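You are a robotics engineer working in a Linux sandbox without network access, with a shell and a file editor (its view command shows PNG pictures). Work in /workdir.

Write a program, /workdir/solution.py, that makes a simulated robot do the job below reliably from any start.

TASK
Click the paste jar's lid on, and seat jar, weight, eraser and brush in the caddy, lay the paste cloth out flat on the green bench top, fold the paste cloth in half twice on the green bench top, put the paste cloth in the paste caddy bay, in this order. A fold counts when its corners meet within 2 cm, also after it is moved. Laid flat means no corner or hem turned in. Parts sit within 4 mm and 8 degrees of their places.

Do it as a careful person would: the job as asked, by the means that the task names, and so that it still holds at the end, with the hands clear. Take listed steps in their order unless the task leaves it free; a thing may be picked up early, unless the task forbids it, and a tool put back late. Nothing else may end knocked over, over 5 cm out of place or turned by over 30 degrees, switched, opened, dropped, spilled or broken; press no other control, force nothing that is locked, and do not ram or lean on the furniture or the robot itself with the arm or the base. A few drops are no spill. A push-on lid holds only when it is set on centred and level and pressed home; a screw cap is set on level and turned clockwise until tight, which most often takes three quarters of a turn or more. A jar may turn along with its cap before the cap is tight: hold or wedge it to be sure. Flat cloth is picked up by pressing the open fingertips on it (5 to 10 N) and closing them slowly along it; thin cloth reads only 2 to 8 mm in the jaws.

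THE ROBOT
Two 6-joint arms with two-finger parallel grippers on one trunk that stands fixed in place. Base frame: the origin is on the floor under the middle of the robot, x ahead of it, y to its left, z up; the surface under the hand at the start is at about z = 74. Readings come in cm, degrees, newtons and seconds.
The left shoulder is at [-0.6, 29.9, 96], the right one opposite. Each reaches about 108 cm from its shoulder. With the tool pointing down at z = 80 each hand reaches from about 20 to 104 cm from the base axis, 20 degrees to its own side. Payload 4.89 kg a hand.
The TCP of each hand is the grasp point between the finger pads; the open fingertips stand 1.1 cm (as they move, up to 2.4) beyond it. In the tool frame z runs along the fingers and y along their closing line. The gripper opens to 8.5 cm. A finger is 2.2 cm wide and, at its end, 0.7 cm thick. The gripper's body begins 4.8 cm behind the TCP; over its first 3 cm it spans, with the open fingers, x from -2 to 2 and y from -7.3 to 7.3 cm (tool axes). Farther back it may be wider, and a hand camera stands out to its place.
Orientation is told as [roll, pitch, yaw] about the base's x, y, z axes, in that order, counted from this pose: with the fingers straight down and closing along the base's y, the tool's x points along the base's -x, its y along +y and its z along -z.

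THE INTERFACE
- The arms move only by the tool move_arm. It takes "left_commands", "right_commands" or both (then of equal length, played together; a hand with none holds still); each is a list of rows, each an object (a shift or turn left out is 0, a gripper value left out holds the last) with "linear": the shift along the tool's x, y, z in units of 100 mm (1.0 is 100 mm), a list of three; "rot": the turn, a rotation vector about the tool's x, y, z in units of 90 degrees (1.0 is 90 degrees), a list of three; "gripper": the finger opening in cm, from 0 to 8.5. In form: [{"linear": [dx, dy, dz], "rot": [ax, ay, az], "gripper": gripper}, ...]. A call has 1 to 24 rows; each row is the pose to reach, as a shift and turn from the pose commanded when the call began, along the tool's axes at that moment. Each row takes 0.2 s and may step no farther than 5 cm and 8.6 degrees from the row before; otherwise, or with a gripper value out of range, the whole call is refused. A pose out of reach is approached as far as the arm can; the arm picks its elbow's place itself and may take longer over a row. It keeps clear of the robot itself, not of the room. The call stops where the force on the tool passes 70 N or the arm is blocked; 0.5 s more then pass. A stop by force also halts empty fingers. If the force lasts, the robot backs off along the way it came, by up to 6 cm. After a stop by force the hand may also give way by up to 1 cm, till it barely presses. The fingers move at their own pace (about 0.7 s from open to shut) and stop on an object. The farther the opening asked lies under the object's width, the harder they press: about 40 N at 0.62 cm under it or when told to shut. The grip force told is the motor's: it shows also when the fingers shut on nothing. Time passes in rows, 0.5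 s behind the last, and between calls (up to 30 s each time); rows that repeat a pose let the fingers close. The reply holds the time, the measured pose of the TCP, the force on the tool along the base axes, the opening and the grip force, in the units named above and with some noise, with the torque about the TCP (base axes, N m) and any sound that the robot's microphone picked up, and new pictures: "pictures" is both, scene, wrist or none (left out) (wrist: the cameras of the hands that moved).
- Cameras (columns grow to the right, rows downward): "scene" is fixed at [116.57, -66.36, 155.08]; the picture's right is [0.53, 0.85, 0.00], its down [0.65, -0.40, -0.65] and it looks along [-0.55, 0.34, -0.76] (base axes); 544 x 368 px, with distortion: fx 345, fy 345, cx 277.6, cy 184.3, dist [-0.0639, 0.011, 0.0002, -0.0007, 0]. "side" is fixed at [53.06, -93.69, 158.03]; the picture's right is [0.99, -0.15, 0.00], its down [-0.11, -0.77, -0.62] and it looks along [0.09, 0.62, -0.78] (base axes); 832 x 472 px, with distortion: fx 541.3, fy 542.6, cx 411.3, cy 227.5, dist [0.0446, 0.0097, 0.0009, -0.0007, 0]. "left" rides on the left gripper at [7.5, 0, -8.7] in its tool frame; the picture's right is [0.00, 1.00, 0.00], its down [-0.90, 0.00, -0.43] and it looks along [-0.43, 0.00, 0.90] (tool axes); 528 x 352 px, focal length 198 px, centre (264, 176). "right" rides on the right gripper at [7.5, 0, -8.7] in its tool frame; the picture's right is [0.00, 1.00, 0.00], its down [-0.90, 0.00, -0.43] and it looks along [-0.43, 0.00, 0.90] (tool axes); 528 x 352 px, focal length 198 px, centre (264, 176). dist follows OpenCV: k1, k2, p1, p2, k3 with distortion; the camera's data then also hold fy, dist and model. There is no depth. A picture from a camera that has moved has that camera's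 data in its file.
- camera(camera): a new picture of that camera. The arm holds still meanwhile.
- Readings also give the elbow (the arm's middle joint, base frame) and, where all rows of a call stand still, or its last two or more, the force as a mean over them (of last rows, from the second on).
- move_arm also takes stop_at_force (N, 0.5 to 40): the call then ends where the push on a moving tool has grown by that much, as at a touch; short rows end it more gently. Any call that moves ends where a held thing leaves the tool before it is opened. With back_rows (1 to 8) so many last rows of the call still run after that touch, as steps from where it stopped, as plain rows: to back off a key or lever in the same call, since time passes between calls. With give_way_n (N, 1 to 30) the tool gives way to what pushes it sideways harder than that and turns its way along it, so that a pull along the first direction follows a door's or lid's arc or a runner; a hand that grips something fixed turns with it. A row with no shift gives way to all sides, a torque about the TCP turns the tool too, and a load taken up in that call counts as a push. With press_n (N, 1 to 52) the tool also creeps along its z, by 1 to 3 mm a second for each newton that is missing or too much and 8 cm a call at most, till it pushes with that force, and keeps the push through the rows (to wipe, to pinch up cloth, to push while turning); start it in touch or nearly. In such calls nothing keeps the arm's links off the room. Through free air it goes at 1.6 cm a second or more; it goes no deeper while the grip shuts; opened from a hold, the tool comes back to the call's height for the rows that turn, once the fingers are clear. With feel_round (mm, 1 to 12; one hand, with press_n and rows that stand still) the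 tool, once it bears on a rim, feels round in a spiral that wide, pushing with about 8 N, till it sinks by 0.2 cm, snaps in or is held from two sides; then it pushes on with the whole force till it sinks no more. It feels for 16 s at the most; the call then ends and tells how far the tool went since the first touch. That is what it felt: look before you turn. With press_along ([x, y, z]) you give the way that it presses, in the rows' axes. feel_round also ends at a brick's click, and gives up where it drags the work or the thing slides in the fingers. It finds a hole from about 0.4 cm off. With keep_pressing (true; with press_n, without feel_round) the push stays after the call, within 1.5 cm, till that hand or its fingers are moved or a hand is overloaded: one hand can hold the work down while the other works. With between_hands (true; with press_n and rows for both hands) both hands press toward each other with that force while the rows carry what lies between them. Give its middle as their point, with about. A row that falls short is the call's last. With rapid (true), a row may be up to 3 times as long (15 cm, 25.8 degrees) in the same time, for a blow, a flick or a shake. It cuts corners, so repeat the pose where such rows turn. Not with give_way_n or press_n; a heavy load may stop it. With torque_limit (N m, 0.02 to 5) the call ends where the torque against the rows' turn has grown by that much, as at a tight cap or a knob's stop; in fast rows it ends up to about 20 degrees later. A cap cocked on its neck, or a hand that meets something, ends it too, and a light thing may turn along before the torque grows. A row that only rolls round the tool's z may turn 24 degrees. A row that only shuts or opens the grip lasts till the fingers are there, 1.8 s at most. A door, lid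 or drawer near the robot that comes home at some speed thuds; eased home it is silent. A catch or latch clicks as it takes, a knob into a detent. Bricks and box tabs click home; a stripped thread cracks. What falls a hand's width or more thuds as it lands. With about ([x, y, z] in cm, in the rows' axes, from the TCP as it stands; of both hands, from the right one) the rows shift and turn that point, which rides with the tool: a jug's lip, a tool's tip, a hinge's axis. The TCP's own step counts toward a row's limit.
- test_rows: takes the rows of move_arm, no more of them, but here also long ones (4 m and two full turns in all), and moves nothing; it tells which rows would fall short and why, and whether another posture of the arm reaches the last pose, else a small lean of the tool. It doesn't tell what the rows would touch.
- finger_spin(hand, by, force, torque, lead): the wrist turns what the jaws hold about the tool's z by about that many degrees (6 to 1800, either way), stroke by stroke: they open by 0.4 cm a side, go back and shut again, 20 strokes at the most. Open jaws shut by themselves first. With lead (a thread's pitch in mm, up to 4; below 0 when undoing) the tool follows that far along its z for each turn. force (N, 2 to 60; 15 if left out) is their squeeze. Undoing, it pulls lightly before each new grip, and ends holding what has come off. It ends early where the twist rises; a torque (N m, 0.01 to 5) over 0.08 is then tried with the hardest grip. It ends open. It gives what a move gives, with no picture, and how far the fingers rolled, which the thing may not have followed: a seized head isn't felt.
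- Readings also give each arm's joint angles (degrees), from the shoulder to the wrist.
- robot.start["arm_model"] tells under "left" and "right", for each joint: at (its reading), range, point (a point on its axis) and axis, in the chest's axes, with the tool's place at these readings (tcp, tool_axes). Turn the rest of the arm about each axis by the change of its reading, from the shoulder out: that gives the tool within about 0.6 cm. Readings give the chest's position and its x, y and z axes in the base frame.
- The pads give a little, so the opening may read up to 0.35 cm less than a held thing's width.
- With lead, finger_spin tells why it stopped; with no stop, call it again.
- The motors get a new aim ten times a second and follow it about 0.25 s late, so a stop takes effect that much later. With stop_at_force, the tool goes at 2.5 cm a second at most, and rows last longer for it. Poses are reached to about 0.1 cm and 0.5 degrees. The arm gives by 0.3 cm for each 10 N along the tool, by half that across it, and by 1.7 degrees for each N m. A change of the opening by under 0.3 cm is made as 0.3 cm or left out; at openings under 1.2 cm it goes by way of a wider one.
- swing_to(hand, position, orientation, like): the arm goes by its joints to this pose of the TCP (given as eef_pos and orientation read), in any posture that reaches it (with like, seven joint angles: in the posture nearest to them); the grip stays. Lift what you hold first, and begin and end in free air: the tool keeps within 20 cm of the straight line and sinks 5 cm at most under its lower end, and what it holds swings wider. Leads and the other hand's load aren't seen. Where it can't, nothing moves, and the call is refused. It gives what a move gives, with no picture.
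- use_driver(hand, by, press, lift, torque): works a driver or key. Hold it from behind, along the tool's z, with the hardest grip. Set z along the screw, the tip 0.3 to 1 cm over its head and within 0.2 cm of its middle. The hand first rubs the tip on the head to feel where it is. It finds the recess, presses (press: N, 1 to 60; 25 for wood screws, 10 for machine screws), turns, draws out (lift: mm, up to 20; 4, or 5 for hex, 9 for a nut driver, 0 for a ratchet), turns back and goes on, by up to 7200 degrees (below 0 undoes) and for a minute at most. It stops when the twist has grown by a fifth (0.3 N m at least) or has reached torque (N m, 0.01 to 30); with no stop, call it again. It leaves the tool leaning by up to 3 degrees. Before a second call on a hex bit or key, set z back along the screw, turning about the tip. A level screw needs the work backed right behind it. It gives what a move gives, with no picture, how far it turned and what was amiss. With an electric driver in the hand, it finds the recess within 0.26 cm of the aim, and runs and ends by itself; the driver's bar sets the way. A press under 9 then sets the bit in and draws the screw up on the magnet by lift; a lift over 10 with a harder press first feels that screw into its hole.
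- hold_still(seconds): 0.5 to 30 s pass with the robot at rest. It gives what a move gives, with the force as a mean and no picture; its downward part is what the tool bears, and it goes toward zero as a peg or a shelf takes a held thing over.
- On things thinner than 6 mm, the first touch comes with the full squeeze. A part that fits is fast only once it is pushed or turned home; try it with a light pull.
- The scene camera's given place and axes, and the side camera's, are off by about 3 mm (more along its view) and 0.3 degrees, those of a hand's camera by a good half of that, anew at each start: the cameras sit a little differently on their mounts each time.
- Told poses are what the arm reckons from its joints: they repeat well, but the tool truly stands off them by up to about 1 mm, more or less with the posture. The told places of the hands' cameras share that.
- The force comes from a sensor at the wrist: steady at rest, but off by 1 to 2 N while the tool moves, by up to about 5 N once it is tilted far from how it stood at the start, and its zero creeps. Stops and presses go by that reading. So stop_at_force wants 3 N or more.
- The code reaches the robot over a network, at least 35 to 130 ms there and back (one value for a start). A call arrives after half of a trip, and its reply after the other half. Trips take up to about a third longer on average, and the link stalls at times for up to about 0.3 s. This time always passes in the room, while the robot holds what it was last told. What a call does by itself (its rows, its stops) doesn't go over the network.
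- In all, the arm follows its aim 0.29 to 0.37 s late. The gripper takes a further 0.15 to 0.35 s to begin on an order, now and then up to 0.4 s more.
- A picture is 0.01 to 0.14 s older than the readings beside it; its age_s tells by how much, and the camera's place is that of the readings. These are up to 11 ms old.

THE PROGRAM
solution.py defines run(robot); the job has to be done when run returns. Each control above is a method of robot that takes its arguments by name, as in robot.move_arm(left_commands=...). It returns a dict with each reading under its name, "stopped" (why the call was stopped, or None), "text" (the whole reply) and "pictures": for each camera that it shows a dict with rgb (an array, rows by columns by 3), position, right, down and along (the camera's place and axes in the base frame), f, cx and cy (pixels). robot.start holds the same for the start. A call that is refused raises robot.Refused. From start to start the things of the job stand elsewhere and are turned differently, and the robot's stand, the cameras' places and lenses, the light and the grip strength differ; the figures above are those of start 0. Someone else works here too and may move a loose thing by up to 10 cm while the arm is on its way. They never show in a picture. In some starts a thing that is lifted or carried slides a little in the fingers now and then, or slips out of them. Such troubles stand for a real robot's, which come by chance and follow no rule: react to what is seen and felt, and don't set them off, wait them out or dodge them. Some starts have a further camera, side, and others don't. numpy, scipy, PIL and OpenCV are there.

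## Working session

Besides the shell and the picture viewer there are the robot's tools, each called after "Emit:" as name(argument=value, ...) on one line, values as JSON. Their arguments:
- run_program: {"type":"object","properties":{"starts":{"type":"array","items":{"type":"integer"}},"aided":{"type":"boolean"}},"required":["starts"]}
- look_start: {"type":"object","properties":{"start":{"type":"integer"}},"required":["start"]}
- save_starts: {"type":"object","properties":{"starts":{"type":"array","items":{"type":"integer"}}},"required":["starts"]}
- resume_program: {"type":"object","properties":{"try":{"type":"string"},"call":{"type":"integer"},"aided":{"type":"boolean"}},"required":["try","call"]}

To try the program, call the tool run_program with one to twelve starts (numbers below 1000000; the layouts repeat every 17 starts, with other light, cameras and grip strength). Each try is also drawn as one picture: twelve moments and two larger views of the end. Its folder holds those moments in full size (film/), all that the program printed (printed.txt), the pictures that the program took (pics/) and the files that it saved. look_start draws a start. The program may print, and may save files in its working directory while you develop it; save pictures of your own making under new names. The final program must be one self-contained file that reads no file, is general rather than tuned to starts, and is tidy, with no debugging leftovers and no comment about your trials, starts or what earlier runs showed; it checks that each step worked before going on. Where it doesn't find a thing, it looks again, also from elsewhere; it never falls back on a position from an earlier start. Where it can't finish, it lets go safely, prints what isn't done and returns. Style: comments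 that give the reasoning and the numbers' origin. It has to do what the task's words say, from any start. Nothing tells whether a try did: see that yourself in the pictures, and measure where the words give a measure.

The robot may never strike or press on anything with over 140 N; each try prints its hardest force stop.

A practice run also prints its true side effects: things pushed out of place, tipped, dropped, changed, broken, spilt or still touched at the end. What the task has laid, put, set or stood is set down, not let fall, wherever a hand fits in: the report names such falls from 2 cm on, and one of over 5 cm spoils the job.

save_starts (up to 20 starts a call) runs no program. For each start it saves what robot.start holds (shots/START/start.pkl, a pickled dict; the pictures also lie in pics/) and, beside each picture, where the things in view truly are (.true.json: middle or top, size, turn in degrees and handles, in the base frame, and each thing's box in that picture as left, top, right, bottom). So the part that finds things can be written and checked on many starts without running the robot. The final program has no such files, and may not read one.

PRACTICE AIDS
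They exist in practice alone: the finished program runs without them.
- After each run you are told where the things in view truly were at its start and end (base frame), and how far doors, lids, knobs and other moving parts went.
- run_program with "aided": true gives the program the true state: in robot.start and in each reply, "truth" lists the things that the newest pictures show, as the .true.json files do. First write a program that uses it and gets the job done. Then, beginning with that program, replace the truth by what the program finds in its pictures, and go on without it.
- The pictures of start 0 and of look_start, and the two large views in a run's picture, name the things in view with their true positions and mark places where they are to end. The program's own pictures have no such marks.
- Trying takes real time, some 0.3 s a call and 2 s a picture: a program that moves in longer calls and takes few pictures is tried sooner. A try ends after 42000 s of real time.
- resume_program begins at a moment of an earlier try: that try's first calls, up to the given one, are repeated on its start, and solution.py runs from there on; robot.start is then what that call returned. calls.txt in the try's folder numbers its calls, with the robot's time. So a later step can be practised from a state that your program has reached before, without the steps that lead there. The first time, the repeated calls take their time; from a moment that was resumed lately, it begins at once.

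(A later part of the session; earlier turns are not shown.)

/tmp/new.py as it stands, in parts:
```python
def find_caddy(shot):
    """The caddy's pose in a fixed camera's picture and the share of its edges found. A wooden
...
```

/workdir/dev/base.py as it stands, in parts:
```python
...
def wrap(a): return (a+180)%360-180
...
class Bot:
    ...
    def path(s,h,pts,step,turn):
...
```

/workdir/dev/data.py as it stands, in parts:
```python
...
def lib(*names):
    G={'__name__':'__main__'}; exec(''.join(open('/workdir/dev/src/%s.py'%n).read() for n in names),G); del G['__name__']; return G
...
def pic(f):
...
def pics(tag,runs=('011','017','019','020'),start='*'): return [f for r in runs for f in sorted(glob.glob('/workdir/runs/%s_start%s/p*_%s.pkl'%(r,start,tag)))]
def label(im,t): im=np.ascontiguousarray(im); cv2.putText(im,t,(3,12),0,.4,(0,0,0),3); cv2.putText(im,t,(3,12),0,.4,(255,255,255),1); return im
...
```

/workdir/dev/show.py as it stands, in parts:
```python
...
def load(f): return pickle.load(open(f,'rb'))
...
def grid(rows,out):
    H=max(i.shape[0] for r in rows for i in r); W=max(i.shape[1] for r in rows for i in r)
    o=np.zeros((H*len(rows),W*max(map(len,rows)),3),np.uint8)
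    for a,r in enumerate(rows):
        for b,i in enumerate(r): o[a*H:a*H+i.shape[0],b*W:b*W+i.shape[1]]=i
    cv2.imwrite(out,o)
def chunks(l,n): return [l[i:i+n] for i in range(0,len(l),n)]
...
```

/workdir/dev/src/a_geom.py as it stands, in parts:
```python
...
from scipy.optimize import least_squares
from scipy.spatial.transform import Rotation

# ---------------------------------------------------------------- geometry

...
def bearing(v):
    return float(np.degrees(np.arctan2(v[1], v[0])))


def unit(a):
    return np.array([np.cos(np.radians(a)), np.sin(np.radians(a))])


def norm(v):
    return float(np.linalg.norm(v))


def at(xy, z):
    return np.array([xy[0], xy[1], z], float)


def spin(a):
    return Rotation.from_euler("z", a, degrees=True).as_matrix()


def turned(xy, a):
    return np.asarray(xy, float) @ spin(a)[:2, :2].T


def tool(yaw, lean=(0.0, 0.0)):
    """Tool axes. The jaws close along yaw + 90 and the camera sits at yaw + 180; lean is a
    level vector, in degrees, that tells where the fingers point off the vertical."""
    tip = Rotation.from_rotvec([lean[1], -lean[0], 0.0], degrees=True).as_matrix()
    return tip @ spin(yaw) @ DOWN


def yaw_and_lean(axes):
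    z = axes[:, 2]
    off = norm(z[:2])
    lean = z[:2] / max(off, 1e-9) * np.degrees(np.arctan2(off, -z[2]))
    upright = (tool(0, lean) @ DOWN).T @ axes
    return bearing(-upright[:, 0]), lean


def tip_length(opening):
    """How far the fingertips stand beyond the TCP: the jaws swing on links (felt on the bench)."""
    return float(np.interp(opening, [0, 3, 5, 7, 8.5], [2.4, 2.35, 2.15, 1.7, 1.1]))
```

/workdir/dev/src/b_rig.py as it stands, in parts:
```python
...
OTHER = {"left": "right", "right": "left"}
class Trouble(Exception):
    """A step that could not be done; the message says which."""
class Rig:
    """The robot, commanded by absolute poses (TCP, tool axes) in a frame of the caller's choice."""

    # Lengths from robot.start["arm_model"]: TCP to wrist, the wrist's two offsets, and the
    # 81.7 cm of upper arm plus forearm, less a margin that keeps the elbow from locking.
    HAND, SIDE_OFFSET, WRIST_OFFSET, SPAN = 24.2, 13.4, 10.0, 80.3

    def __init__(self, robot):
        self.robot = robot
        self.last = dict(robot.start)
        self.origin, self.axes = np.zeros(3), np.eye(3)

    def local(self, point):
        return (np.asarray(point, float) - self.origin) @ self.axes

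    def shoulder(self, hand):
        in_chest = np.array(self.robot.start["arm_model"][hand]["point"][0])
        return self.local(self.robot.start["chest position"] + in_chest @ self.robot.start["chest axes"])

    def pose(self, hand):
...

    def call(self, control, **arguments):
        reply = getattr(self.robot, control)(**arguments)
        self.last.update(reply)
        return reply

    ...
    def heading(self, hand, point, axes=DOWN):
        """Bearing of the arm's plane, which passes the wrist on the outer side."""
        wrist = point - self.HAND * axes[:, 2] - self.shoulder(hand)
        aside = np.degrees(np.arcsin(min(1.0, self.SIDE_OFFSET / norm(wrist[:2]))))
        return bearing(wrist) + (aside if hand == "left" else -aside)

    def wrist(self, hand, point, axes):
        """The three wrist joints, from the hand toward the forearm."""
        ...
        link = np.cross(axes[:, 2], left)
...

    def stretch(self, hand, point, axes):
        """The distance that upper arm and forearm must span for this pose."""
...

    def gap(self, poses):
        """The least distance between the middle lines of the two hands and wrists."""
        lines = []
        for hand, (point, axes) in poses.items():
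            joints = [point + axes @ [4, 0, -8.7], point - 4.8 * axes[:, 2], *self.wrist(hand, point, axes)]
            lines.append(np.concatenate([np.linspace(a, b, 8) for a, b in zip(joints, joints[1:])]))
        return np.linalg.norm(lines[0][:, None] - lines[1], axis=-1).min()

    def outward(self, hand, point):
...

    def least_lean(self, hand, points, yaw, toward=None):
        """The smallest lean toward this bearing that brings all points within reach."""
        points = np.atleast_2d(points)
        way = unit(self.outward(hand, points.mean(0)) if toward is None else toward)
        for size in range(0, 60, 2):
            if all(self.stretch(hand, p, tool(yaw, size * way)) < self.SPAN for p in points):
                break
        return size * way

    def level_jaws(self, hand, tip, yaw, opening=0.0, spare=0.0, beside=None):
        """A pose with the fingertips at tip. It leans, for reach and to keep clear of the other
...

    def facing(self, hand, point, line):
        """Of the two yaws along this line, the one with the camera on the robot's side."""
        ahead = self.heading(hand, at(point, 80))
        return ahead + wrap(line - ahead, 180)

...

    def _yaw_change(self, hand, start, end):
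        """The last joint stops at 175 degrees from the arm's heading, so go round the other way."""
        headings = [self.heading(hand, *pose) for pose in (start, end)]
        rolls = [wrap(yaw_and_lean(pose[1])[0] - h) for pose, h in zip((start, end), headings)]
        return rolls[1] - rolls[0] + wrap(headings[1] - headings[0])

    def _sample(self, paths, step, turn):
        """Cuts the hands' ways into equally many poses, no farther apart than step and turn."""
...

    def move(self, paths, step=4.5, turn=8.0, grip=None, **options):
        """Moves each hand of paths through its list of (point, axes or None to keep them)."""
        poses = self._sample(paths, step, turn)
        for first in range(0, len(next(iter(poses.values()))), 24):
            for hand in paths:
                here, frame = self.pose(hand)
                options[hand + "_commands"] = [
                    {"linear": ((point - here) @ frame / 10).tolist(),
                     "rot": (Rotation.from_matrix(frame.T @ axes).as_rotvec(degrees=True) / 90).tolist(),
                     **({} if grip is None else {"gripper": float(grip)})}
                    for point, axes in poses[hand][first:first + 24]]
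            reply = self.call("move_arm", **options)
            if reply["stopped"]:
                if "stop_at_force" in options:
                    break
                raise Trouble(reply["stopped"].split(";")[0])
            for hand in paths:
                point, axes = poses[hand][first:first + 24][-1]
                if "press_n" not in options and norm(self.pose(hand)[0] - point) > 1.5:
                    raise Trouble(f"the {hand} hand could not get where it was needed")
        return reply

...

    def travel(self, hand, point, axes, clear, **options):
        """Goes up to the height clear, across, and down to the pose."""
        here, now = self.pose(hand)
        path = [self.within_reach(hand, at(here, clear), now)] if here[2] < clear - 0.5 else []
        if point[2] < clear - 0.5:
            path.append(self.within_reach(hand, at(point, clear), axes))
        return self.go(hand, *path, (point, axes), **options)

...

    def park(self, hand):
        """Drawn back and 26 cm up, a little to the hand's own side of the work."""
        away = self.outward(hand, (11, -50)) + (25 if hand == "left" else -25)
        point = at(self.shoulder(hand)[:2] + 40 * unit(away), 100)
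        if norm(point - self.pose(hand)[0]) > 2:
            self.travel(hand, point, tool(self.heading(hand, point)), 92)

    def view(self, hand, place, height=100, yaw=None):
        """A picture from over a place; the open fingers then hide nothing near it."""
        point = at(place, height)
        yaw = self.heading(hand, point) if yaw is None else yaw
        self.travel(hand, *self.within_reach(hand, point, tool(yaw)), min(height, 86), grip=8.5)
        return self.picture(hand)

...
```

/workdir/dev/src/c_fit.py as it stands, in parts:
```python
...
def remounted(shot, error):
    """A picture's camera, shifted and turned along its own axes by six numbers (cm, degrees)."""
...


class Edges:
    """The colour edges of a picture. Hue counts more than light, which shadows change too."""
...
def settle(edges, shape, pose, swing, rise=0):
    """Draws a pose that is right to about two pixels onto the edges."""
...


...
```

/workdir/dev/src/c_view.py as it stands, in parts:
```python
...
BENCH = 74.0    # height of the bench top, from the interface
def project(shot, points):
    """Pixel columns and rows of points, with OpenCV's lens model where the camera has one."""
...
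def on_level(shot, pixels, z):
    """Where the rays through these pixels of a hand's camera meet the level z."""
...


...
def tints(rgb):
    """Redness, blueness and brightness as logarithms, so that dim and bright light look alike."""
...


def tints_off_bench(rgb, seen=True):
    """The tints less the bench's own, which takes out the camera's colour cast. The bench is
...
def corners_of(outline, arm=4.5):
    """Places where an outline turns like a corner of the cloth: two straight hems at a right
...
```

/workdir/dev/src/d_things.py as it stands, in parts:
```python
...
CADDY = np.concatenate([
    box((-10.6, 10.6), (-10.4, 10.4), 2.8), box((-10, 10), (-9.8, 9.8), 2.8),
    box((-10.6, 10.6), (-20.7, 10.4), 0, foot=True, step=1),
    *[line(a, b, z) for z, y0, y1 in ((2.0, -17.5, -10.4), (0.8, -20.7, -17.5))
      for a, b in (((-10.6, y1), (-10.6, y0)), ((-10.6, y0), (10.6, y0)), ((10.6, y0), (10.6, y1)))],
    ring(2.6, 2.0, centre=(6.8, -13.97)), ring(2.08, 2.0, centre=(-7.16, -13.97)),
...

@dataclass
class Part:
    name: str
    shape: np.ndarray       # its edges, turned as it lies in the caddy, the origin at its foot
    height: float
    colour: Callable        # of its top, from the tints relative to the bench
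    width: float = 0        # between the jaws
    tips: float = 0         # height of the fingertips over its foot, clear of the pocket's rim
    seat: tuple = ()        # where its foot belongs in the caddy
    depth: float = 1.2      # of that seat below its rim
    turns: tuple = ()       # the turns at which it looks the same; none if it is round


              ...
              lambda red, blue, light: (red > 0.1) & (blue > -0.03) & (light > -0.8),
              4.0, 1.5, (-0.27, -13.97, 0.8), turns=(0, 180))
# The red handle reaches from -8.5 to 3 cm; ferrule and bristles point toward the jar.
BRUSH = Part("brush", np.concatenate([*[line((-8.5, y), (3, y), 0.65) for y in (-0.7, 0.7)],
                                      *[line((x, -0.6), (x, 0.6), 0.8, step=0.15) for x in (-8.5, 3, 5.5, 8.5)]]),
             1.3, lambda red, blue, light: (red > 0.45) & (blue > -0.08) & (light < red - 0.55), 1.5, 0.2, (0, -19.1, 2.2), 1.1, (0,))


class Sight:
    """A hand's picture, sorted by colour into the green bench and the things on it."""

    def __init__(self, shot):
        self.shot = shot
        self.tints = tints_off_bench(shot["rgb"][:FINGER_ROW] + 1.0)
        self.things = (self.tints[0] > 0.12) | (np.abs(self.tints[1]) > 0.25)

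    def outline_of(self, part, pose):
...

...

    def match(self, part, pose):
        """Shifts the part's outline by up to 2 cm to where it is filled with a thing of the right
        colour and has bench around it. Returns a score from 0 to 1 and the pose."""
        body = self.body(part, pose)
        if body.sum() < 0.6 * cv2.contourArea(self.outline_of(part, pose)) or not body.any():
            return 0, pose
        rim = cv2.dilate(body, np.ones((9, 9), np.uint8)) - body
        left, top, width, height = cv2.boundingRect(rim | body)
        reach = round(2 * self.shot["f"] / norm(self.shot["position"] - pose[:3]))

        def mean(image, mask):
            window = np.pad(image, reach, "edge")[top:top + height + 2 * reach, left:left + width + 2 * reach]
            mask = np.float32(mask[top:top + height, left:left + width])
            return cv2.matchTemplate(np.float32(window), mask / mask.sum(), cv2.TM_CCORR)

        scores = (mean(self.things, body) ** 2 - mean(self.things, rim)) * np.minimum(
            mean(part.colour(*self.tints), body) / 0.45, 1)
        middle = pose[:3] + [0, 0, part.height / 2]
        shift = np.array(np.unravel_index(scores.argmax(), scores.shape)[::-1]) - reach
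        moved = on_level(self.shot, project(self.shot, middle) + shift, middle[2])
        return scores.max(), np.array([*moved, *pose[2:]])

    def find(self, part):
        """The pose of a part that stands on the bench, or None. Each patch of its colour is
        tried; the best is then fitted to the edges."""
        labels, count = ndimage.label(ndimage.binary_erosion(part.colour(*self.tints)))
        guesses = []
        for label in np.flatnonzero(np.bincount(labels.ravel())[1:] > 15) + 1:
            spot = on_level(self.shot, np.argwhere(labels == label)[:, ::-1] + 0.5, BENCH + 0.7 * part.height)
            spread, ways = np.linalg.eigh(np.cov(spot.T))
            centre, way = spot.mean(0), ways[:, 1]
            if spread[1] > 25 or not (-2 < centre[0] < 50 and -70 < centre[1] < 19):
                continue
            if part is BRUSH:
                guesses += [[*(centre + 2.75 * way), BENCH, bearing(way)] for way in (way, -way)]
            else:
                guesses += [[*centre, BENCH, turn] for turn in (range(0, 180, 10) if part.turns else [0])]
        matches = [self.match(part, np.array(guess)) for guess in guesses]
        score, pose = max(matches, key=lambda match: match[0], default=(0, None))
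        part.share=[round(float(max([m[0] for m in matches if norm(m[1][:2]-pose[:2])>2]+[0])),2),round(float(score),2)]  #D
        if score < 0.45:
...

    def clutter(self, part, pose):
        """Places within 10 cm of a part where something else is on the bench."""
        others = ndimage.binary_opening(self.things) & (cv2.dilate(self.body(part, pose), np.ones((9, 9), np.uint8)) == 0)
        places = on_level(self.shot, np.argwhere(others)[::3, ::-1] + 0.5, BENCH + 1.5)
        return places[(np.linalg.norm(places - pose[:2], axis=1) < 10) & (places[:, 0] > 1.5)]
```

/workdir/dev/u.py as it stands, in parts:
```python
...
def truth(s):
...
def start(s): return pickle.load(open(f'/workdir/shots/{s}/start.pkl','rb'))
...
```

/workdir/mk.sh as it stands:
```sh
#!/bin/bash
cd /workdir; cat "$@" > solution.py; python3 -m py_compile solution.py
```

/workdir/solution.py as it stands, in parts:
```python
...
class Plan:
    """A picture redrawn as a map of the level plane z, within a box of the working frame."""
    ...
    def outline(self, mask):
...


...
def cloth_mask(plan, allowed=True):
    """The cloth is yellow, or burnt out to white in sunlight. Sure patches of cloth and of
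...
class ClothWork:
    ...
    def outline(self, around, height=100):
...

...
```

View /workdir/dev/m1.png

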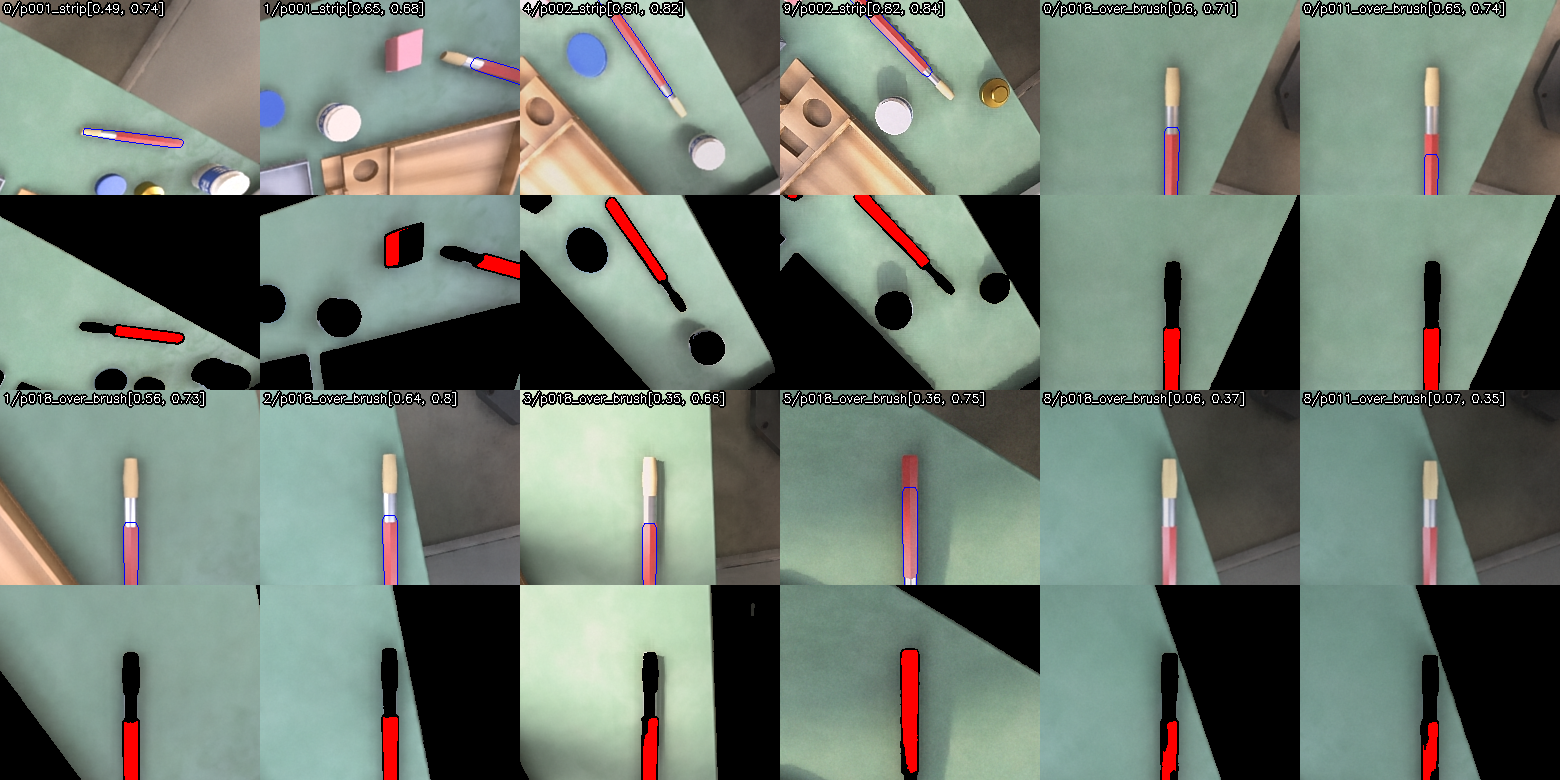

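```bash
cd /workdir; for r in 017 019 020; do for d in runs/${r}_start*; do echo -n "$(basename $d): "; grep -hE 'moved|left the|^SET|^press' $d/log.txt | awk '/^SET/{ if ($3>0.5 || $3<-0.3) printf "%s ", $0; next} /^press/{ if ($0 !~ /snap/) printf "%s ", $0; next} {printf "%s ",$0}' | cut -c1-330; echo; done; done | grep -v ': *$' | grep .; grep -h '^press' runs/020_start*/log.txt | head -4; grep -h '^SET' runs/020_start0/log.txt
```

```text
017_start0: SET weight 1.12 [-0.39 -0.05  2.1 ] [74.8, 79.1] 0 [-0.3 -0.2] SET eraser 1.22 [-0.38  0.02  1.9 ] [74.8, 78.7] 28 [-0.3 -0.2] SET brush 0.54 [ 0.08 -0.02  0.6 ] [76.2, 77.5] 0 [-0.3 -0.1] 
017_start10: moved weight [-3.   3.3] moved weight [-2.5  2.7] SET eraser 1.21 [-0.15  0.05  1.4 ] [74.8, 77.6] 0 [ 0.  -0.1] 
017_start2: SET eraser 1.23 [-0.15  0.05  1.4 ] [74.8, 77.6] 0 [0. 0.] 
017_start4: SET eraser 1.25 [-0.16  0.09  1.4 ] [74.8, 77.6] 0 [-0.1 -0. ] 
017_start5: SET weight -0.58 [-20.4  -24.16   1.4 ] [74.0, 78.3] 0 [ 0.1 -0.2] 
017_start9: SET jar 1.0 [-0.07  0.16  2.4 ] [74.8, 79.6] 0 [-0.1 -0.1] SET weight 1.13 [-0.1  -0.05  2.1 ] [74.8, 79.1] 0 [-0.1 -0.1] SET eraser 1.12 [-0.09  0.16  1.4 ] [74.8, 77.6] 0 [-0.1 -0.1] 
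019_start0: SET weight 1.11 [-0.46 -0.26  2.1 ] [74.8, 79.1] 0 [-0.2 -0.6] SET eraser 1.23 [-0.45 -0.05  1.4 ] [74.8, 77.6] 0 [-0.3 -0.2] 
019_start10:   STOP 132.9 stopped in row 1 (right hand): the held thing left the tool; the commanded pose is now the measured  ABORT stopped in row 1 (right hand): the held thing left the tool 
019_start4: SET weight 1.09 [-0.39  0.23  2.1 ] [74.8, 79.1] 0 [ 0.3 -0.2] SET eraser 1.23 [-0.24  0.02  1.4 ] [74.8, 77.6] 0 [ 0.3 -0.2] SET brush 0.64 [ 0.08 -0.02  0.6 ] [76.2, 77.5] 0 [ 0.3 -0.2] 
019_start5: SET jar 1.15 [-0.36  0.02  2.4 ] [74.8, 79.6] 0 [-0.2 -0. ] SET weight 1.26 [-0.46  0.02  2.1 ] [74.8, 79.1] 0 [-0.2 -0.2] SET eraser 1.24 [-0.59 -0.05  2.  ] [74.8, 78.8] 60 [-0.3 -0.2] SET brush 0.7 [ 0.01 -0.09  0.6 ] [76.2, 77.5] 0 [-0.3 -0.2] 
019_start8: SET weight 1.11 [-0.81  0.66  2.1 ] [74.8, 79.1] 0 [-0.4  0.3] SET eraser 1.24 [ 0.33 -0.26  2.6 ] [76.0, 78.8] 0 [-0.3  0. ] 
019_start9: SET weight 1.15 [-0.1   0.23  2.1 ] [74.8, 79.1] 0 [0. 0.] SET eraser 1.68 [-0.52  0.02  1.9 ] [74.8, 78.6] 24 [-0.1 -0.2] 
020_start0: moved weight [ 3.1 -4.9] moved weight [ 0.9 -1.3] SET weight 1.25 [-0.17  0.16  2.1 ] [74.8, 79.1] 0 [-0.1 -0. ] SET eraser 1.25 [-0.02  0.23  1.4 ] [74.8, 77.6] 0 [0. 0.] 
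020_start12: press 0.85 0.84 [-6.8, 1.0, 30.0] [] SET lid 0.85 [ 0.35 25.81 -3.4 ] [74.0, 75.2] 0 [0. 0.] SET eraser 1.22 [-0.16  0.09  1.4 ] [74.8, 77.6] 0 [-0.1 -0. ] 
020_start13: press 0.89 0.88 [-8.1, 0.0, 30.0] [] 
020_start4: SET lid 0.65 [0.14 0.14 0.7 ] [78.1, 79.3] 0 [-0.1 -0. ] SET jar 1.18 [-0.   -0.05  2.4 ] [74.8, 79.6] 0 [ 0.1 -0.2] SET weight -0.58 [-10.43 -18.01   1.4 ] [74.0, 78.3] 0 [ 0.  -0.2] 
020_start5: SET weight 1.24 [-0.03  0.16  2.1 ] [74.8, 79.1] 0 [ 0.1 -0. ] SET eraser 1.17 [-0.09  0.16  1.4 ] [74.8, 77.6] 0 [0. 0.] 
020_start8: SET jar 1.13 [-0.36  0.02  2.4 ] [74.8, 79.6] 0 [-0.1 -0.2] SET weight 1.19 [-0.39  0.23  2.1 ] [74.8, 79.1] 0 [-0.1 -0. ] SET eraser 1.23 [0.26 0.38 2.6 ] [76.0, 78.8] 0 [-0.1 -0.2] SET brush 0.79 [ 0.08 -0.02  0.6 ] [76.2, 77.5] 0 [-0.1 -0.2] 
020_start9: SET jar 1.15 [-0.14 -0.33  2.4 ] [74.8, 79.6] 0 [ 0.2 -0.4] SET eraser -0.62 [-17.21  -5.78   0.6 ] [74.0, 76.8] 0 [ 0.2 -0.2] 
press 0.24 0.03 [-5.6, 0.0, 26.7] ['heard: snap']
press 0.85 0.84 [-6.8, 1.0, 30.0] []
press 0.89 0.88 [-8.1, 0.0, 30.0] []
press 0.65 -0.02 [-5.5, -1.2, 22.9] ['heard: snap']
SET lid 0.24 [0.07 0.07 0.7 ] [78.1, 79.3] 0 [0. 0.]
SET jar -0.04 [-0.07  0.02  2.4 ] [74.8, 79.6] 0 [0. 0.]
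SET weight 1.25 [-0.17  0.16  2.1 ] [74.8, 79.1] 0 [-0.1 -0. ]
SET eraser 1.25 [-0.02  0.23  1.4 ] [74.8, 77.6] 0 [0. 0.]
SET brush -0.01 [0.01 0.05 0.6 ] [76.2, 77.5] 0 [0. 0.]
```

```bash
cd /workdir; cat > /tmp/a.py <<'E'
import sys,time; sys.path.insert(0,'dev')
from data import *
G=lib('a_geom','c_view','c_fit','d_things'); globals().update(G); np.set_printoptions(legacy='1.25',suppress=True)
ims=[]
for f in pics('half',['020']):
    p=pic(f); im=p['rgb'][:,:,::-1].copy()
    for q in p['corners']: cv2.circle(im,tuple(project(p,q).astype(int).tolist()),3,(0,0,255),1)
    print(p['name'],p['hand'][0],p['position'].round(1),p['corners'].round(1).tolist())
    ims.append(label(cv2.resize(np.rot90(im,1 if p['hand'][0]=='right' else -1),None,fx=.62,fy=.62,interpolation=cv2.INTER_AREA),p['name']))
grid(chunks(ims,8),'dev/m1.png')
E
python /tmp/a.py; grep -n "caddy" dev/e5.py | cut -c1-260; grep -A12 -m1 test_rows runs/018_start0/calls.txt | cut -c1-200 | head -5; sed -n 1,24p dev/e8.py | cut -c1-240
```

```text
020/10/p013_half left [ -1.6 -42.   84.1] [[6.8, -47.9, 79.2], [3.3, -49.9, 74.1], [5.0, -75.2, 74.1], [6.3, -73.5, 79.5]]
020/10/p014_half right [ -1.6 -79.8  84. ] [[6.8, -47.9, 79.2], [3.3, -49.9, 74.1], [5.0, -75.2, 74.1], [6.3, -73.5, 79.5]]
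020/11/p009_half left [ -1.6 -42.2  84. ] [[4.5, -48.2, 74.1], [4.1, -73.0, 74.6], [6.4, -73.1, 79.3], [6.2, -48.6, 79.5]]
020/11/p010_half right [ -1.7 -79.7  84. ] [[4.5, -48.2, 74.1], [4.1, -73.0, 74.6], [6.5, -73.1, 79.3], [6.2, -48.6, 79.5]]
020/12/p022_half left [  4.3 -11.9  84. ] [[4.4, -22.4, 74.1], [10.9, -40.8, 74.1], [7.0, -47.1, 78.6], [7.5, -21.7, 79.3]]
020/12/p023_half right [ -4.2 -45.1  84.1] [[4.4, -22.4, 74.1], [10.9, -40.8, 74.1], [7.0, -47.1, 78.6], [7.5, -21.7, 79.3]]
020/8/p023_half left [  0.7 -13.7  84.1] [[4.2, -22.1, 74.1], [3.9, -47.1, 74.5], [6.3, -47.1, 79.0], [6.0, -23.7, 79.6]]
020/8/p024_half right [ -3.6 -50.3  84. ] [[4.2, -22.1, 74.1], [3.9, -47.1, 74.5], [6.3, -47.1, 79.0], [6.0, -23.7, 79.6]]
5 9.0 s test_rows
6 9.0 s test_rows
7 9.1 s test_rows
8 9.2 s test_rows
9 9.2 s test_rows
def rows(b,h,poses):
    here,frame=b.pose(h)
    return [{"linear":((p-here)@frame/10).tolist(),"rot":(Rotation.from_matrix(frame.T@R).as_rotvec(degrees=True)/90).tolist()} for p,R in poses]
def run(robot):
    b=Dev(robot); skew=b.shoulder('left')[0]<-69; yc=-37 if skew else -63; out=[]
    log(b.shoulder('left'),b.shoulder('right'))
    b.park('left'); b.park('right'); first=True
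    for yawR in (0,180):
        b.go('right',(np.array([18,yc-8,95.]),tool(yawR if yawR==0 else 175)),grip=0); b.go('left',(np.array([-14,yc+5,95.]),tool(0)),grip=0)
        for a in (0,-45):
          for y in ((yc-13,yc,yc+18) if a==0 else (yc-8,)):
            for z in ((76.6,96) if a==0 else (76.6,)):
                for lr in (-10,0,10,20):
                    for ll in (0,10,20,30):
                        u=unit(a); spans=np.arange(30,7,-1.)
                        c=np.array([13.5,y]); P={'left':[],'right':[]}
                        for s in spans:
                            for h,sg,le,yw in(('left',-1,ll,0),('right',1,lr,yawR)):
                                R=tool(a+yw,le*u); P[h].append((at(c+sg*u*s/2,z-2.4)-2.4*R[:,2],R))
                        try: r=robot.test_rows(left_commands=rows(b,'left',P['left']),right_commands=rows(b,'right',P['right']))
                        except robot.Refused as e: r={'text':'REFUSED '+str(e)}
                        if first: log({k:v for k,v in r.items()}); first=False
                        out.append((yawR,a,y,z,lr,ll,r['text'],[[round(b.stretch(h,*p),1) for p in P[h]] for h in P]))
    pickle.dump(out,open('out.pkl','wb'))
```

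View /workdir/dev/m1.png

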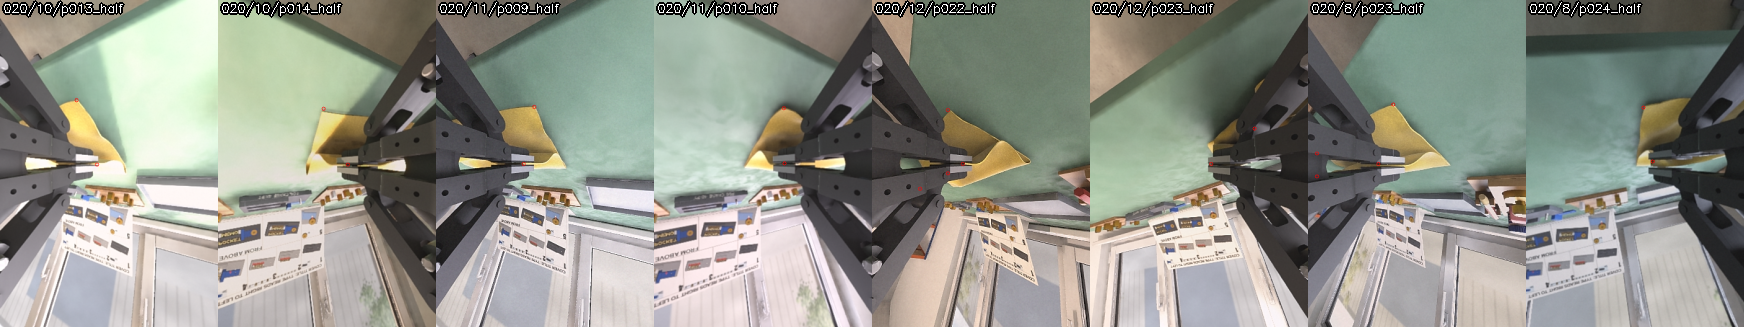

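```bash
cd /workdir; cat > /tmp/a.py <<'E'
import sys,time; sys.path.insert(0,'dev')
from data import *
G=lib('a_geom','c_view','c_fit','d_things'); globals().update(G); np.set_printoptions(legacy='1.25',suppress=True)
ims=[]
for f in pics('half',['020']):
    p=pic(f); way=1 if p['hand'][0]=='left' else -1; yc=-61 if p['corners'][:,1].mean()<-50 else -35; e=np.array([4.5,yc+way*12.5])
    pl=Plan(p,e-[5,7],e+[8,7],74.15); m=cloth_mask(pl); im=np.uint8(pl.rgb.clip(0,255))[...,::-1].copy(); im[m^ndimage.binary_erosion(m)]=(200,0,0)
    C=p['corners'][np.argsort(p['corners'][:,2])[:2]]; c=C[np.argmax(way*C[:,1])]
    print(p['name'],c.round(1),[(round(k[0],2),(k[1]-c[:2]).round(1),round(wrap(k[2]+way*45))) for k in corners_of(pl.outline(m),2.5)[:3]] if m.any() else None)
    ims.append(label(cv2.resize(im[::-1,::-1],None,fx=3,fy=3,interpolation=cv2.INTER_CUBIC),p['name']))
grid(chunks(ims,8),'dev/m1.png')
E
python /tmp/a.py; grep -n "caddy" dev/e5.py dev/cl.py dev/base.py runs/011_start0/solution.py | cut -c1-300 | head -5; head -c 900 runs/018_start0/log.txt; python - <<'E'
import pickle,re,collections
o=pickle.load(open('/workdir/runs/018_start0/out.pkl','rb'))
print(o[5][6][:700]); print(o[40][6][:700])
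E
```

```text
020/10/p013_half [  3.3 -49.9  74.1] [(0.17, array([9. , 1.2]), -89), (0.6, array([ 9. , -2.6]), -179), (0.75, array([-0.3, -2.4]), 82)]
020/10/p014_half [  5.  -75.2  74.1] [(0.73, array([ 0.1, -0.1]), -1), (0.76, array([7.3, 0.7]), 97), (1.12, array([7.3, 4.3]), -180)]
020/11/p009_half [  4.5 -48.2  74.1] [(0.17, array([7.8, 0.1]), -90), (0.29, array([-0.4,  0.1]), 0), (0.41, array([ 7.8, -4.7]), -179)]
020/11/p010_half [  4.1 -73.   74.6] [(0.15, array([ 8.2, -0.7]), 90), (0.65, array([ 0.1, -0.4]), -4), (0.99, array([3.2, 4.6]), -153)]
020/12/p022_half [  4.4 -22.4  74.1] [(0.61, array([-0.1,  0.3]), 1), (0.87, array([ 0.6, -4.9]), 95), (1.02, array([7.9, 1.1]), -83)]
020/12/p023_half [ 10.9 -40.8  74.1] None
020/8/p023_half [  4.2 -22.1  74.1] [(0.04, array([8.1, 0.2]), -90), (0.53, array([-0.2, -0. ]), -2), (0.72, array([ 8.1, -5.9]), 180)]
020/8/p024_half [  3.9 -47.1  74.5] [(0.16, array([8.4, 0. ]), 90), (0.56, array([-0.3,  4.9]), -97), (0.65, array([0.1, 0. ]), 5)]
dev/base.py:34:            bay=s.truth['paste caddy bay']; frame=(bay['top'][:2],bay['yaw']+90)
runs/011_start0/solution.py:218:        bay=s.truth['paste caddy bay']; s.origin=at(bay['top'],0); s.axes=spin(bay['yaw']+90)
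runs/011_start0/solution.py:403:        y=b.outward(h,[0,-12])+dy; R=tool(y); b.go(h,above(b,h,np.array([0,-12,0]),R,88),fast=True); b.cam(h,'caddy')
[-84.45377293  -1.15108917  95.99      ] [-25.05680331 -60.54805879  95.99      ]
{'stopped': None, 'text': 'left hand would fall short: row 1, 2, 3, 4, 5, 6, 7, 8, 9, 10, 11, 12, 13, 14, 15, 16, 17, 18, 19, 20, 21, 22, 23 (row 1: the arm would meet the other arm; short by 12.5 cm and 0.0 degrees; no clear posture reaches the last pose from here)\nright hand would fall short: row 1 (row 1: the arm would meet the other arm; short by 8.5 cm and 4.0 degrees; another posture of the arm reaches the last pose)', 'left hand would fall short': 'row 1, 2, 3, 4, 5, 6, 7, 8, 9, 10, 11, 12, 13, 14, 15, 16, 17, 18, 19, 20, 21, 22, 23 (row 1: the arm would meet the other arm; short by 12.5 cm and 0.0 degrees; no clear posture reaches the last pose from here)', 'right hand would fall short': 'row 1 (row 1: the arm would meet the other arm; short by 8.5 cm and 4.0 degrees; another posture of the arm realeft hand would fall short: row 1, 3, 4, 5, 6, 7, 8, 9, 10, 11, 12, 13, 14, 15, 16, 17, 18, 19, 20, 21, 22, 23 (row 1: the arm would meet the other arm; short by 16.7 cm and 6.0 degrees; no clear posture reaches the last pose from here)
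right hand would fall short: row 1 (row 1: the arm would meet the other arm; short by 12.2 cm and 0.0 degrees; another posture of the arm reaches the last pose)
left hand would fall short: row 7, 8, 9, 10, 11, 12, 13, 14, 15, 16, 17, 18, 19, 20, 21, 22, 23 (row 7: joint 3 at its end (1 is at the shoulder); short by 0.5 cm and 0.0 degrees; no clear posture reaches the last pose from here)
right hand would fall short: row 9 (row 9: the arm would meet the other arm; short by 0.6 cm and 0.0 degrees; another posture of the arm reaches the last pose)
```

View /workdir/dev/m1.png

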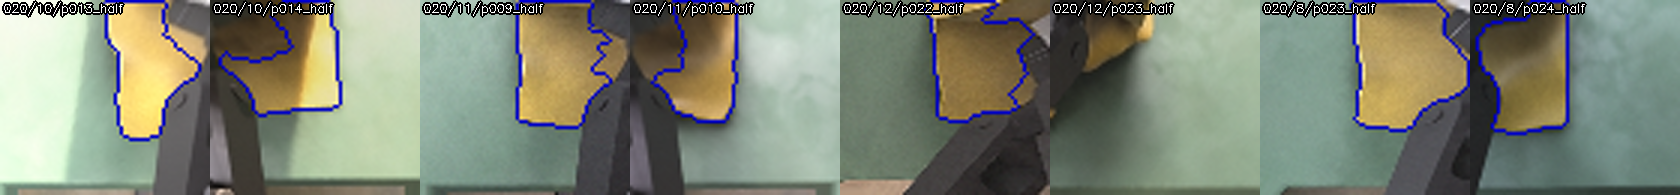

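```bash
cd /workdir; cp -r dev/src dev/src_v1
python - <<'E'
s=open('dev/src/a_geom.py').read()
s=s.replace("from scipy.spatial.transform import Rotation\n","from scipy.spatial.transform import Rotation\nfrom scipy.stats import siegelslopes\n")
open('dev/src/a_geom.py','w').write(s)

s=open('dev/src/b_rig.py').read()
s=s.replace('''    HAND, SIDE_OFFSET, WRIST_OFFSET, SPAN = 24.2, 13.4, 10.0, 80.3
''','''    HAND, SIDE_OFFSET, WRIST_OFFSET, SPAN = 24.2, 13.4, 10.0, 80.3
    # The caddy stands at the bench's window end, and the window's handles stand out at the
    # height of a wrist. 16 cm left of the bay, a joint 12 cm thick is still 5 cm short of them.
    WINDOW = 16
''')
s=s.replace('''        self.origin, self.axes = np.zeros(3), np.eye(3)

''','''        self.origin, self.axes = np.zeros(3), np.eye(3)
        self.camera_errors = {}
        self.snaps = 0

    def reframe(self, origin, turn):
        """Shifts and turns the frame that all poses and pictures are told in."""
        self.origin, self.axes = self.origin + self.axes @ at(origin, 0), self.axes @ spin(turn)

''')
s=s.replace('''    def call(self, control, **arguments):
        reply = getattr(self.robot, control)(**arguments)
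        self.last.update(reply)
''','''    def load(self, hand):
        """Force (N) and torque (N cm) on the tool."""
        return np.array([self.last[hand + "_contact_force"], 100 * np.array(self.last[hand + "_torque"])]) @ self.axes

    def call(self, control, **arguments):
        reply = getattr(self.robot, control)(**arguments)
        self.last.update(reply)
        self.snaps += "snap" in reply["text"]
''')
s=s.replace('''    def gap(self, poses):''','''    def window_excess(self, hand, point, axes):
        return max(0, max(joint[1] for joint in self.wrist(hand, point, axes)) - self.WINDOW)

    def roll(self, hand, point, axes):
        """The last joint's angle; it stops at 175 degrees either way."""
        return wrap(yaw_and_lean(axes)[0] - self.heading(hand, point, axes))

    def nearer(self, place):
        return min(OTHER, key=lambda hand: norm(self.shoulder(hand)[:2] - place[:2]))

    def gap(self, poses):''')
a=s.index('    def least_lean'); b=s.index('    def facing')
s=s[:a]+'''    def level_jaws(self, hand, tip, yaw, opening):
        """A pose with the fingertips at tip. It leans for reach only about the closing line, so
        that both tips stay equally low. 1.1 cm is half a finger's width."""
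        way = unit(yaw) * np.sign(unit(yaw) @ unit(self.outward(hand, tip)))
        for size in range(0, 46, 2):
            axes = tool(yaw, size * way)
            point = tip - tip_length(opening) * axes[:, 2] + [0, 0, 1.1 * abs(axes[2, 0])]
            if self.stretch(hand, point, axes) < self.SPAN:
                break
        return point, axes

    def reaching(self, hand, target, yaw, lean=(0, 0), offset=(0, 0, 0)):
        """The pose that brings the point offset of the tool to target. It leans further where
        the arm would run out of reach or come near the window."""
        lean = np.array(lean, float)
        for _ in range(25):
            axes = tool(yaw, lean)
            point = target - axes @ offset
            if self.stretch(hand, point, axes) > self.SPAN:
                lean += 2 * unit(self.outward(hand, target))
            elif self.window_excess(hand, point, axes):
                lean += [0, 2]
        return point, axes

'''+s[b:]
s=s.replace('''    def _yaw_change(self, hand, start, end):
        """The last joint stops at 175 degrees from the arm's heading, so go round the other way."""
        headings = [self.heading(hand, *pose) for pose in (start, end)]
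        rolls = [wrap(yaw_and_lean(pose[1])[0] - h) for pose, h in zip((start, end), headings)]
        return rolls[1] - rolls[0] + wrap(headings[1] - headings[0])
''','''    def _yaw_change(self, hand, start, end):
        """The way round that doesn't pass the last joint's stop."""
        return self.roll(hand, *end) - self.roll(hand, *start) + wrap(self.heading(hand, *end) - self.heading(hand, *start))
''')
a=s.index('    def move(self'); b=s.index('            reply = self.call("move_arm", **options)')
s=s[:a]+'''    def _rows(self, hand, poses, grip=None):
        here, frame = self.pose(hand)
        return [{"linear": ((point - here) @ frame / 10).tolist(),
                 "rot": (Rotation.from_matrix(frame.T @ axes).as_rotvec(degrees=True) / 90).tolist(),
                 **({} if grip is None else {"gripper": float(grip)})} for point, axes in poses]

    def can(self, paths):
        """Whether the robot finds these paths within its joints' range and clear of itself."""
        rows = {hand + "_commands": self._rows(hand, poses) for hand, poses in self._sample(paths, 100, 50).items()}
        self.why = self.robot.test_rows(**rows)["text"]  #D
        return "fall short" not in self.robot.test_rows(**rows)["text"]

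    def move(self, paths, step=4.5, turn=8.0, grip=None, **options):
        """Moves each hand of paths through its list of (point, axes or None to keep them)."""
        poses = self._sample(paths, step, turn)
        for first in range(0, len(next(iter(poses.values()))), 24):
            for hand in paths:
                options[hand + "_commands"] = self._rows(hand, poses[hand][first:first + 24], grip)
'''+s[b:]
s=s.replace('''    def travel(self''','''    def press(self, hand, force, rows=3, **row):
        """Presses straight down, however the tool leans."""
        return self.call("move_arm", **{hand + "_commands": [row] * rows},
                         press_n=force, press_along=(-self.pose(hand)[1][2]).tolist())

    def travel(self''')
a=s.index('    def view(self')
s=s[:a]+'''    # -- pictures

    def look(self, hand, target, distance, axes=None, grip=8.5):
        """A picture with the target in the middle of what the fingers leave clear. That is 0.15
        off the tool's z as seen from the camera, which the interface has at [7.5, 0, -8.7]."""
        yaw, lean = (self.outward(hand, target), (0, 0)) if axes is None else yaw_and_lean(axes)
        point, axes = self.reaching(hand, target, yaw, lean, [7.5 - 0.15 * distance, 0, distance - 8.7])
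        self.travel(hand, point, axes, 87, grip=grip)
        return self.picture(hand)

    def picture(self, camera):
        shot = dict(self.call("camera", camera=camera)["pictures"][camera])
        shot["position"] = self.local(shot["position"])
        for axis in ("right", "down", "along"):
            shot[axis] = np.asarray(shot[axis]) @ self.axes
        return remounted(shot, self.camera_errors.get(camera, np.zeros(6)))


'''
s=s.replace("self.outward(hand, (11, -50))","self.outward(hand, (12, -50))")
s=s.replace('''    def park(self, hand):
        """Drawn back and 26 cm up, a little to the hand's own side of the work."""''','''    def park(self, hand):
        """Drawn back and 26 cm up, 25 degrees to the hand's own side of the work."""''')
open('dev/src/b_rig.py','w').write(s)

s=open('dev/src/d_things.py').read()
a=s.index('@dataclass')
s=s[:a]+'''def find_caddy(shot):
    """The caddy's pose and the share of its edges found. A wooden oblong of its size with
    other colours around it is a first guess; the edges decide."""
    ahead = on_level(shot, np.array([shot["cx"], shot["cy"]]), BENCH).round()
    plan = Plan(shot, ahead - 80, ahead + 80, BENCH + 1.5, 1)
    red, blue, _ = tints_off_bench(plan.rgb, plan.seen)
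    wood = np.float32(plan.seen & (red > 0.5 * np.percentile(red[plan.seen], 97)) & (blue > -0.35))
    grid, guesses = np.moveaxis(np.mgrid[-24:25, -24:25], 0, -1), []
    for turn in range(-90, 90, 4):
        outside = (np.abs(turned(grid, -turn)) - [10.6, 15.55]).max(-1)
        body, rim = outside < 0, (outside > 1) & (outside < 4)
        scores = cv2.filter2D(wood, -1, body / body.sum() - rim / rim.sum(), borderType=cv2.BORDER_CONSTANT)
        middle = plan.low + np.unravel_index(scores.argmax(), scores.shape)
        guesses.append((scores.max(), [*middle + turned([0, 5.15], turn), BENCH, turn]))
    guesses.sort(key=lambda guess: -guess[0])
    return max((fit(shot, CADDY, np.array(guess), 2.5, 4, rows=1000) for _, guess in guesses[:8:2]),
               key=lambda found: found[1])


def front_edge(shots, low, high, rows=1000):
    """The x at y = 0 and the turn of the bench's front edge, sought within a box: going inward,
    the picture turns green and light there. Medians pass over whatever hides a part of it."""
    points = []
    for shot in shots:
        plan = Plan(shot, low, high, BENCH, 10, rows)
        red, _, light = tints(ndimage.gaussian_filter(plan.rgb, (2, 5, 0)))
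        step = ndimage.gaussian_filter1d(light - 3 * red, 3, 0, order=1)
        step[~ndimage.binary_erosion(plan.seen, iterations=8)] = 0
        points += [(plan.x[column.argmax(), 0], y) for y, column in zip(plan.y[0, ::5], step.T[::5]) if column.max() > 0.01]
    if len(points) < 40:
        raise Trouble("the bench's front edge is not to be seen")
    slope, x = siegelslopes(*np.transpose(points))
    return x, -np.degrees(np.arctan(slope))


'''+s[a:]
s=s.replace('''    depth: float = 1.2      # of that seat below its rim
''','')
s=s.replace("1.5, 0.2, (0, -19.1, 2.2), 1.1, (0,))","\n             1.5, 0.2, (0, -19.1, 2.2), (0,))").replace("turns=(0, 180))","(0, 180))")
a=s.index('    def match(self')
s=s[:a]+'''    def match(self, part, pose):
        """Shifts the part's outline by up to 2 cm to where it is filled with a thing of the right
        colour and has bench around it. Returns a score from 0 to 1 and the pose."""
        body = self.body(part, pose)
        if body.sum() < 0.9 * cv2.contourArea(self.outline_of(part, pose)) or not body.any():
            return 0, pose
        rim = cv2.dilate(body, np.ones((9, 9), np.uint8)) - body
        left, top, width, height = cv2.boundingRect(rim | body)
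        reach = round(2 * self.shot["f"] / norm(self.shot["position"] - pose[:3]))

        def mean(image, mask):
            window = np.pad(image, reach, "edge")[top:top + height + 2 * reach, left:left + width + 2 * reach]
            mask = np.float32(mask[top:top + height, left:left + width])
            return cv2.matchTemplate(np.float32(window), mask / mask.sum(), cv2.TM_CCORR)

        scores = (mean(self.things, body) ** 2 - mean(self.things, rim)) * np.minimum(
            mean(part.colour(*self.tints), body) / 0.45, 1)
        middle = pose[:3] + [0, 0, part.height / 2]
        shift = np.array(np.unravel_index(scores.argmax(), scores.shape)[::-1]) - reach
        moved = on_level(self.shot, project(self.shot, middle) + shift, middle[2])
        return scores.max(), np.array([*moved, *pose[2:]])

    def guesses(self, part):
        """Poses that would explain the patches of a part's colour on the bench's front half."""
        labels, _ = ndimage.label(ndimage.binary_erosion(part.colour(*self.tints)))
        for label in np.flatnonzero(np.bincount(labels.ravel())[1:] > 15) + 1:
            spot = on_level(self.shot, np.argwhere(labels == label)[:, ::-1] + 0.5, BENCH + 0.7 * part.height)
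            spread, ways = np.linalg.eigh(np.cov(spot.T))
            centre, way = spot.mean(0), ways[:, 1]
            if spread[1] > 25 or not (-1 < centre[0] < 40 and -70 < centre[1] < 20):
                continue
            if part is BRUSH:
                yield from (np.array([*(centre + 2.75 * way), BENCH, bearing(way)]) for way in (way, -way))
            else:
                yield from (np.array([*centre, BENCH, turn]) for turn in (range(0, 180, 10) if part.turns else [0]))

    def find(self, part, near=None):
        """A score from 0 to 1 and the pose, fitted to the edges, of a part on the bench."""
        matches = [self.match(part, guess) for guess in (self.guesses(part) if near is None else [near])]
        score, pose = max(matches, key=lambda match: match[0], default=(0, None))
        if score < FOUND:
            return score, pose
        return score, settle(Edges(self.shot), part.shape, self.match(part, pose)[1], 10 if part.turns else 0)[0]

'''+s[s.index('    def clutter'):]
s=s.replace('class Sight:','FOUND = 0.4     # a part with clear bench all round scores about 0.8\n\n\nclass Sight:')
open('dev/src/d_things.py','w').write(s+'\n\n')
E
cat > /tmp/a.py <<'E'
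import sys,time; sys.path.insert(0,'dev')
from data import *
import u
G=lib('a_geom','b_rig','c_view','c_fit','d_things'); globals().update(G); np.set_printoptions(legacy='1.25',suppress=True)
for s in range(17):
    st=u.start(s); p=dict(st['pictures']['scene']); T=u.truth(s); b=T['paste caddy bay']; t=time.time()
    for k in('position','right','down','along'): p[k]=np.array(p[k])
    pose,q=find_caddy(p); R=spin(pose[3]); p['position']=(p['position']-at(pose,0))@R
    for k in('right','down','along'): p[k]=p[k]@R
    E=front_edge([p],(-45,-60),(-15,10)); R=spin(b['yaw']+90); o=at(b['top'],0)-R@[32,0,0]
    L=lambda n:((np.array(T[n]['centre'])-o)@R)[:2].round().astype(int).tolist() if n in T else None
    print(s,(pose-[*b['top'][:2],74,b['yaw']+90])[[0,1,3]].round(1),round(q,2),np.round(E,1),[L(n) for n in('jar lid','paste jar','brass weight','eraser','paste brush')],round(wrap(T['paste brush']['yaw']-b['yaw'])))
E
python /tmp/a.py
```

```text
0 [0.  0.  0.4] 0.74 [-31.6  -0. ] [[15, -6], [6, 9], [13, 1], [16, -36], [6, -8]] -73
1 [ 0.5 -0.  -0.2] 0.78 [-32.   -0.2] [[11, -28], [15, -18], [15, -39], [9, -8], [14, 5]] -118
2 [0.2 0.2 0. ] 0.78 [-31.8  -0. ] [[6, -26], [12, -7], [16, -20], [16, -32], [3, -6]] -104
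3 [ 0.2  0.1 -0.3] 0.67 [-32.2   0.2] [[14, -25], [11, 4], [12, -43], [14, -37], [7, -14]] -100
4 [ 0.1 -0.2 -0.1] 0.81 [-32.1   0. ] [[14, -15], [8, 6], [9, -32], [15, -24], [8, -9]] 90
5 [ 0.5 -0.1 -0.1] 0.67 [-31.8  -0. ] [[11, -13], [15, 9], [12, -39], [16, -5], [11, -29]] 26
6 [-1.  -0.3  0.2] 0.77 [-31.7   0. ] [[16, -22], [11, 7], [8, -6], [15, -30], [4, -30]] 98
7 [-0.2  0.4  0.1] 0.71 [-31.6  -0. ] [[18, -29], [9, 4], [14, -19], [15, -38], [5, -22]] 103
8 [ 0.  -0.  -0.2] 0.74 [-32.1   0. ] [[13, -15], [16, 4], [7, -4], [10, -29], [4, -17]] -112
9 [-0.   0.3 -0.1] 0.77 [-32.3   0.1] [[8, -35], [16, -6], [3, 1], [15, -26], [9, -11]] 97
10 [-0.1  0.4 -0.1] 0.69 [-31.7  -0. ] [[12, -8], [9, 5], [15, -20], [5, -35], [5, -10]] 75
11 [ 0.6  0.2 -0.3] 0.86 [-32.    0.2] [[16, -16], [15, 1], [14, -32], [15, 9], [10, -16]] -92
12 [ 0.   0.1 -0.2] 0.73 [-31.6  -0. ] [[16, -6], [7, -28], [7, -15], [16, -20], [11, 6]] 127
13 [-0.2  0.5  0.2] 0.72 [-32.1   0.2] [[14, -41], [15, -5], [13, 5], [18, -32], [6, -19]] 53
14 [0.2 0.3 0.1] 0.84 [-32.  -0.] [[6, 2], [16, -27], [7, -12], [15, -15], [14, 8]] -105
15 [ 0.1 -0.3  0. ] 0.64 [-31.9   0.2] [[12, -18], [8, 5], [20, -25], [14, -43], [4, -12]] 88
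16 [ 0.3 -0.2  0.1] 0.73 [-31.9   0. ] [[9, -18], [12, 13], [7, -28], [17, -4], [12, -40]] 67
```

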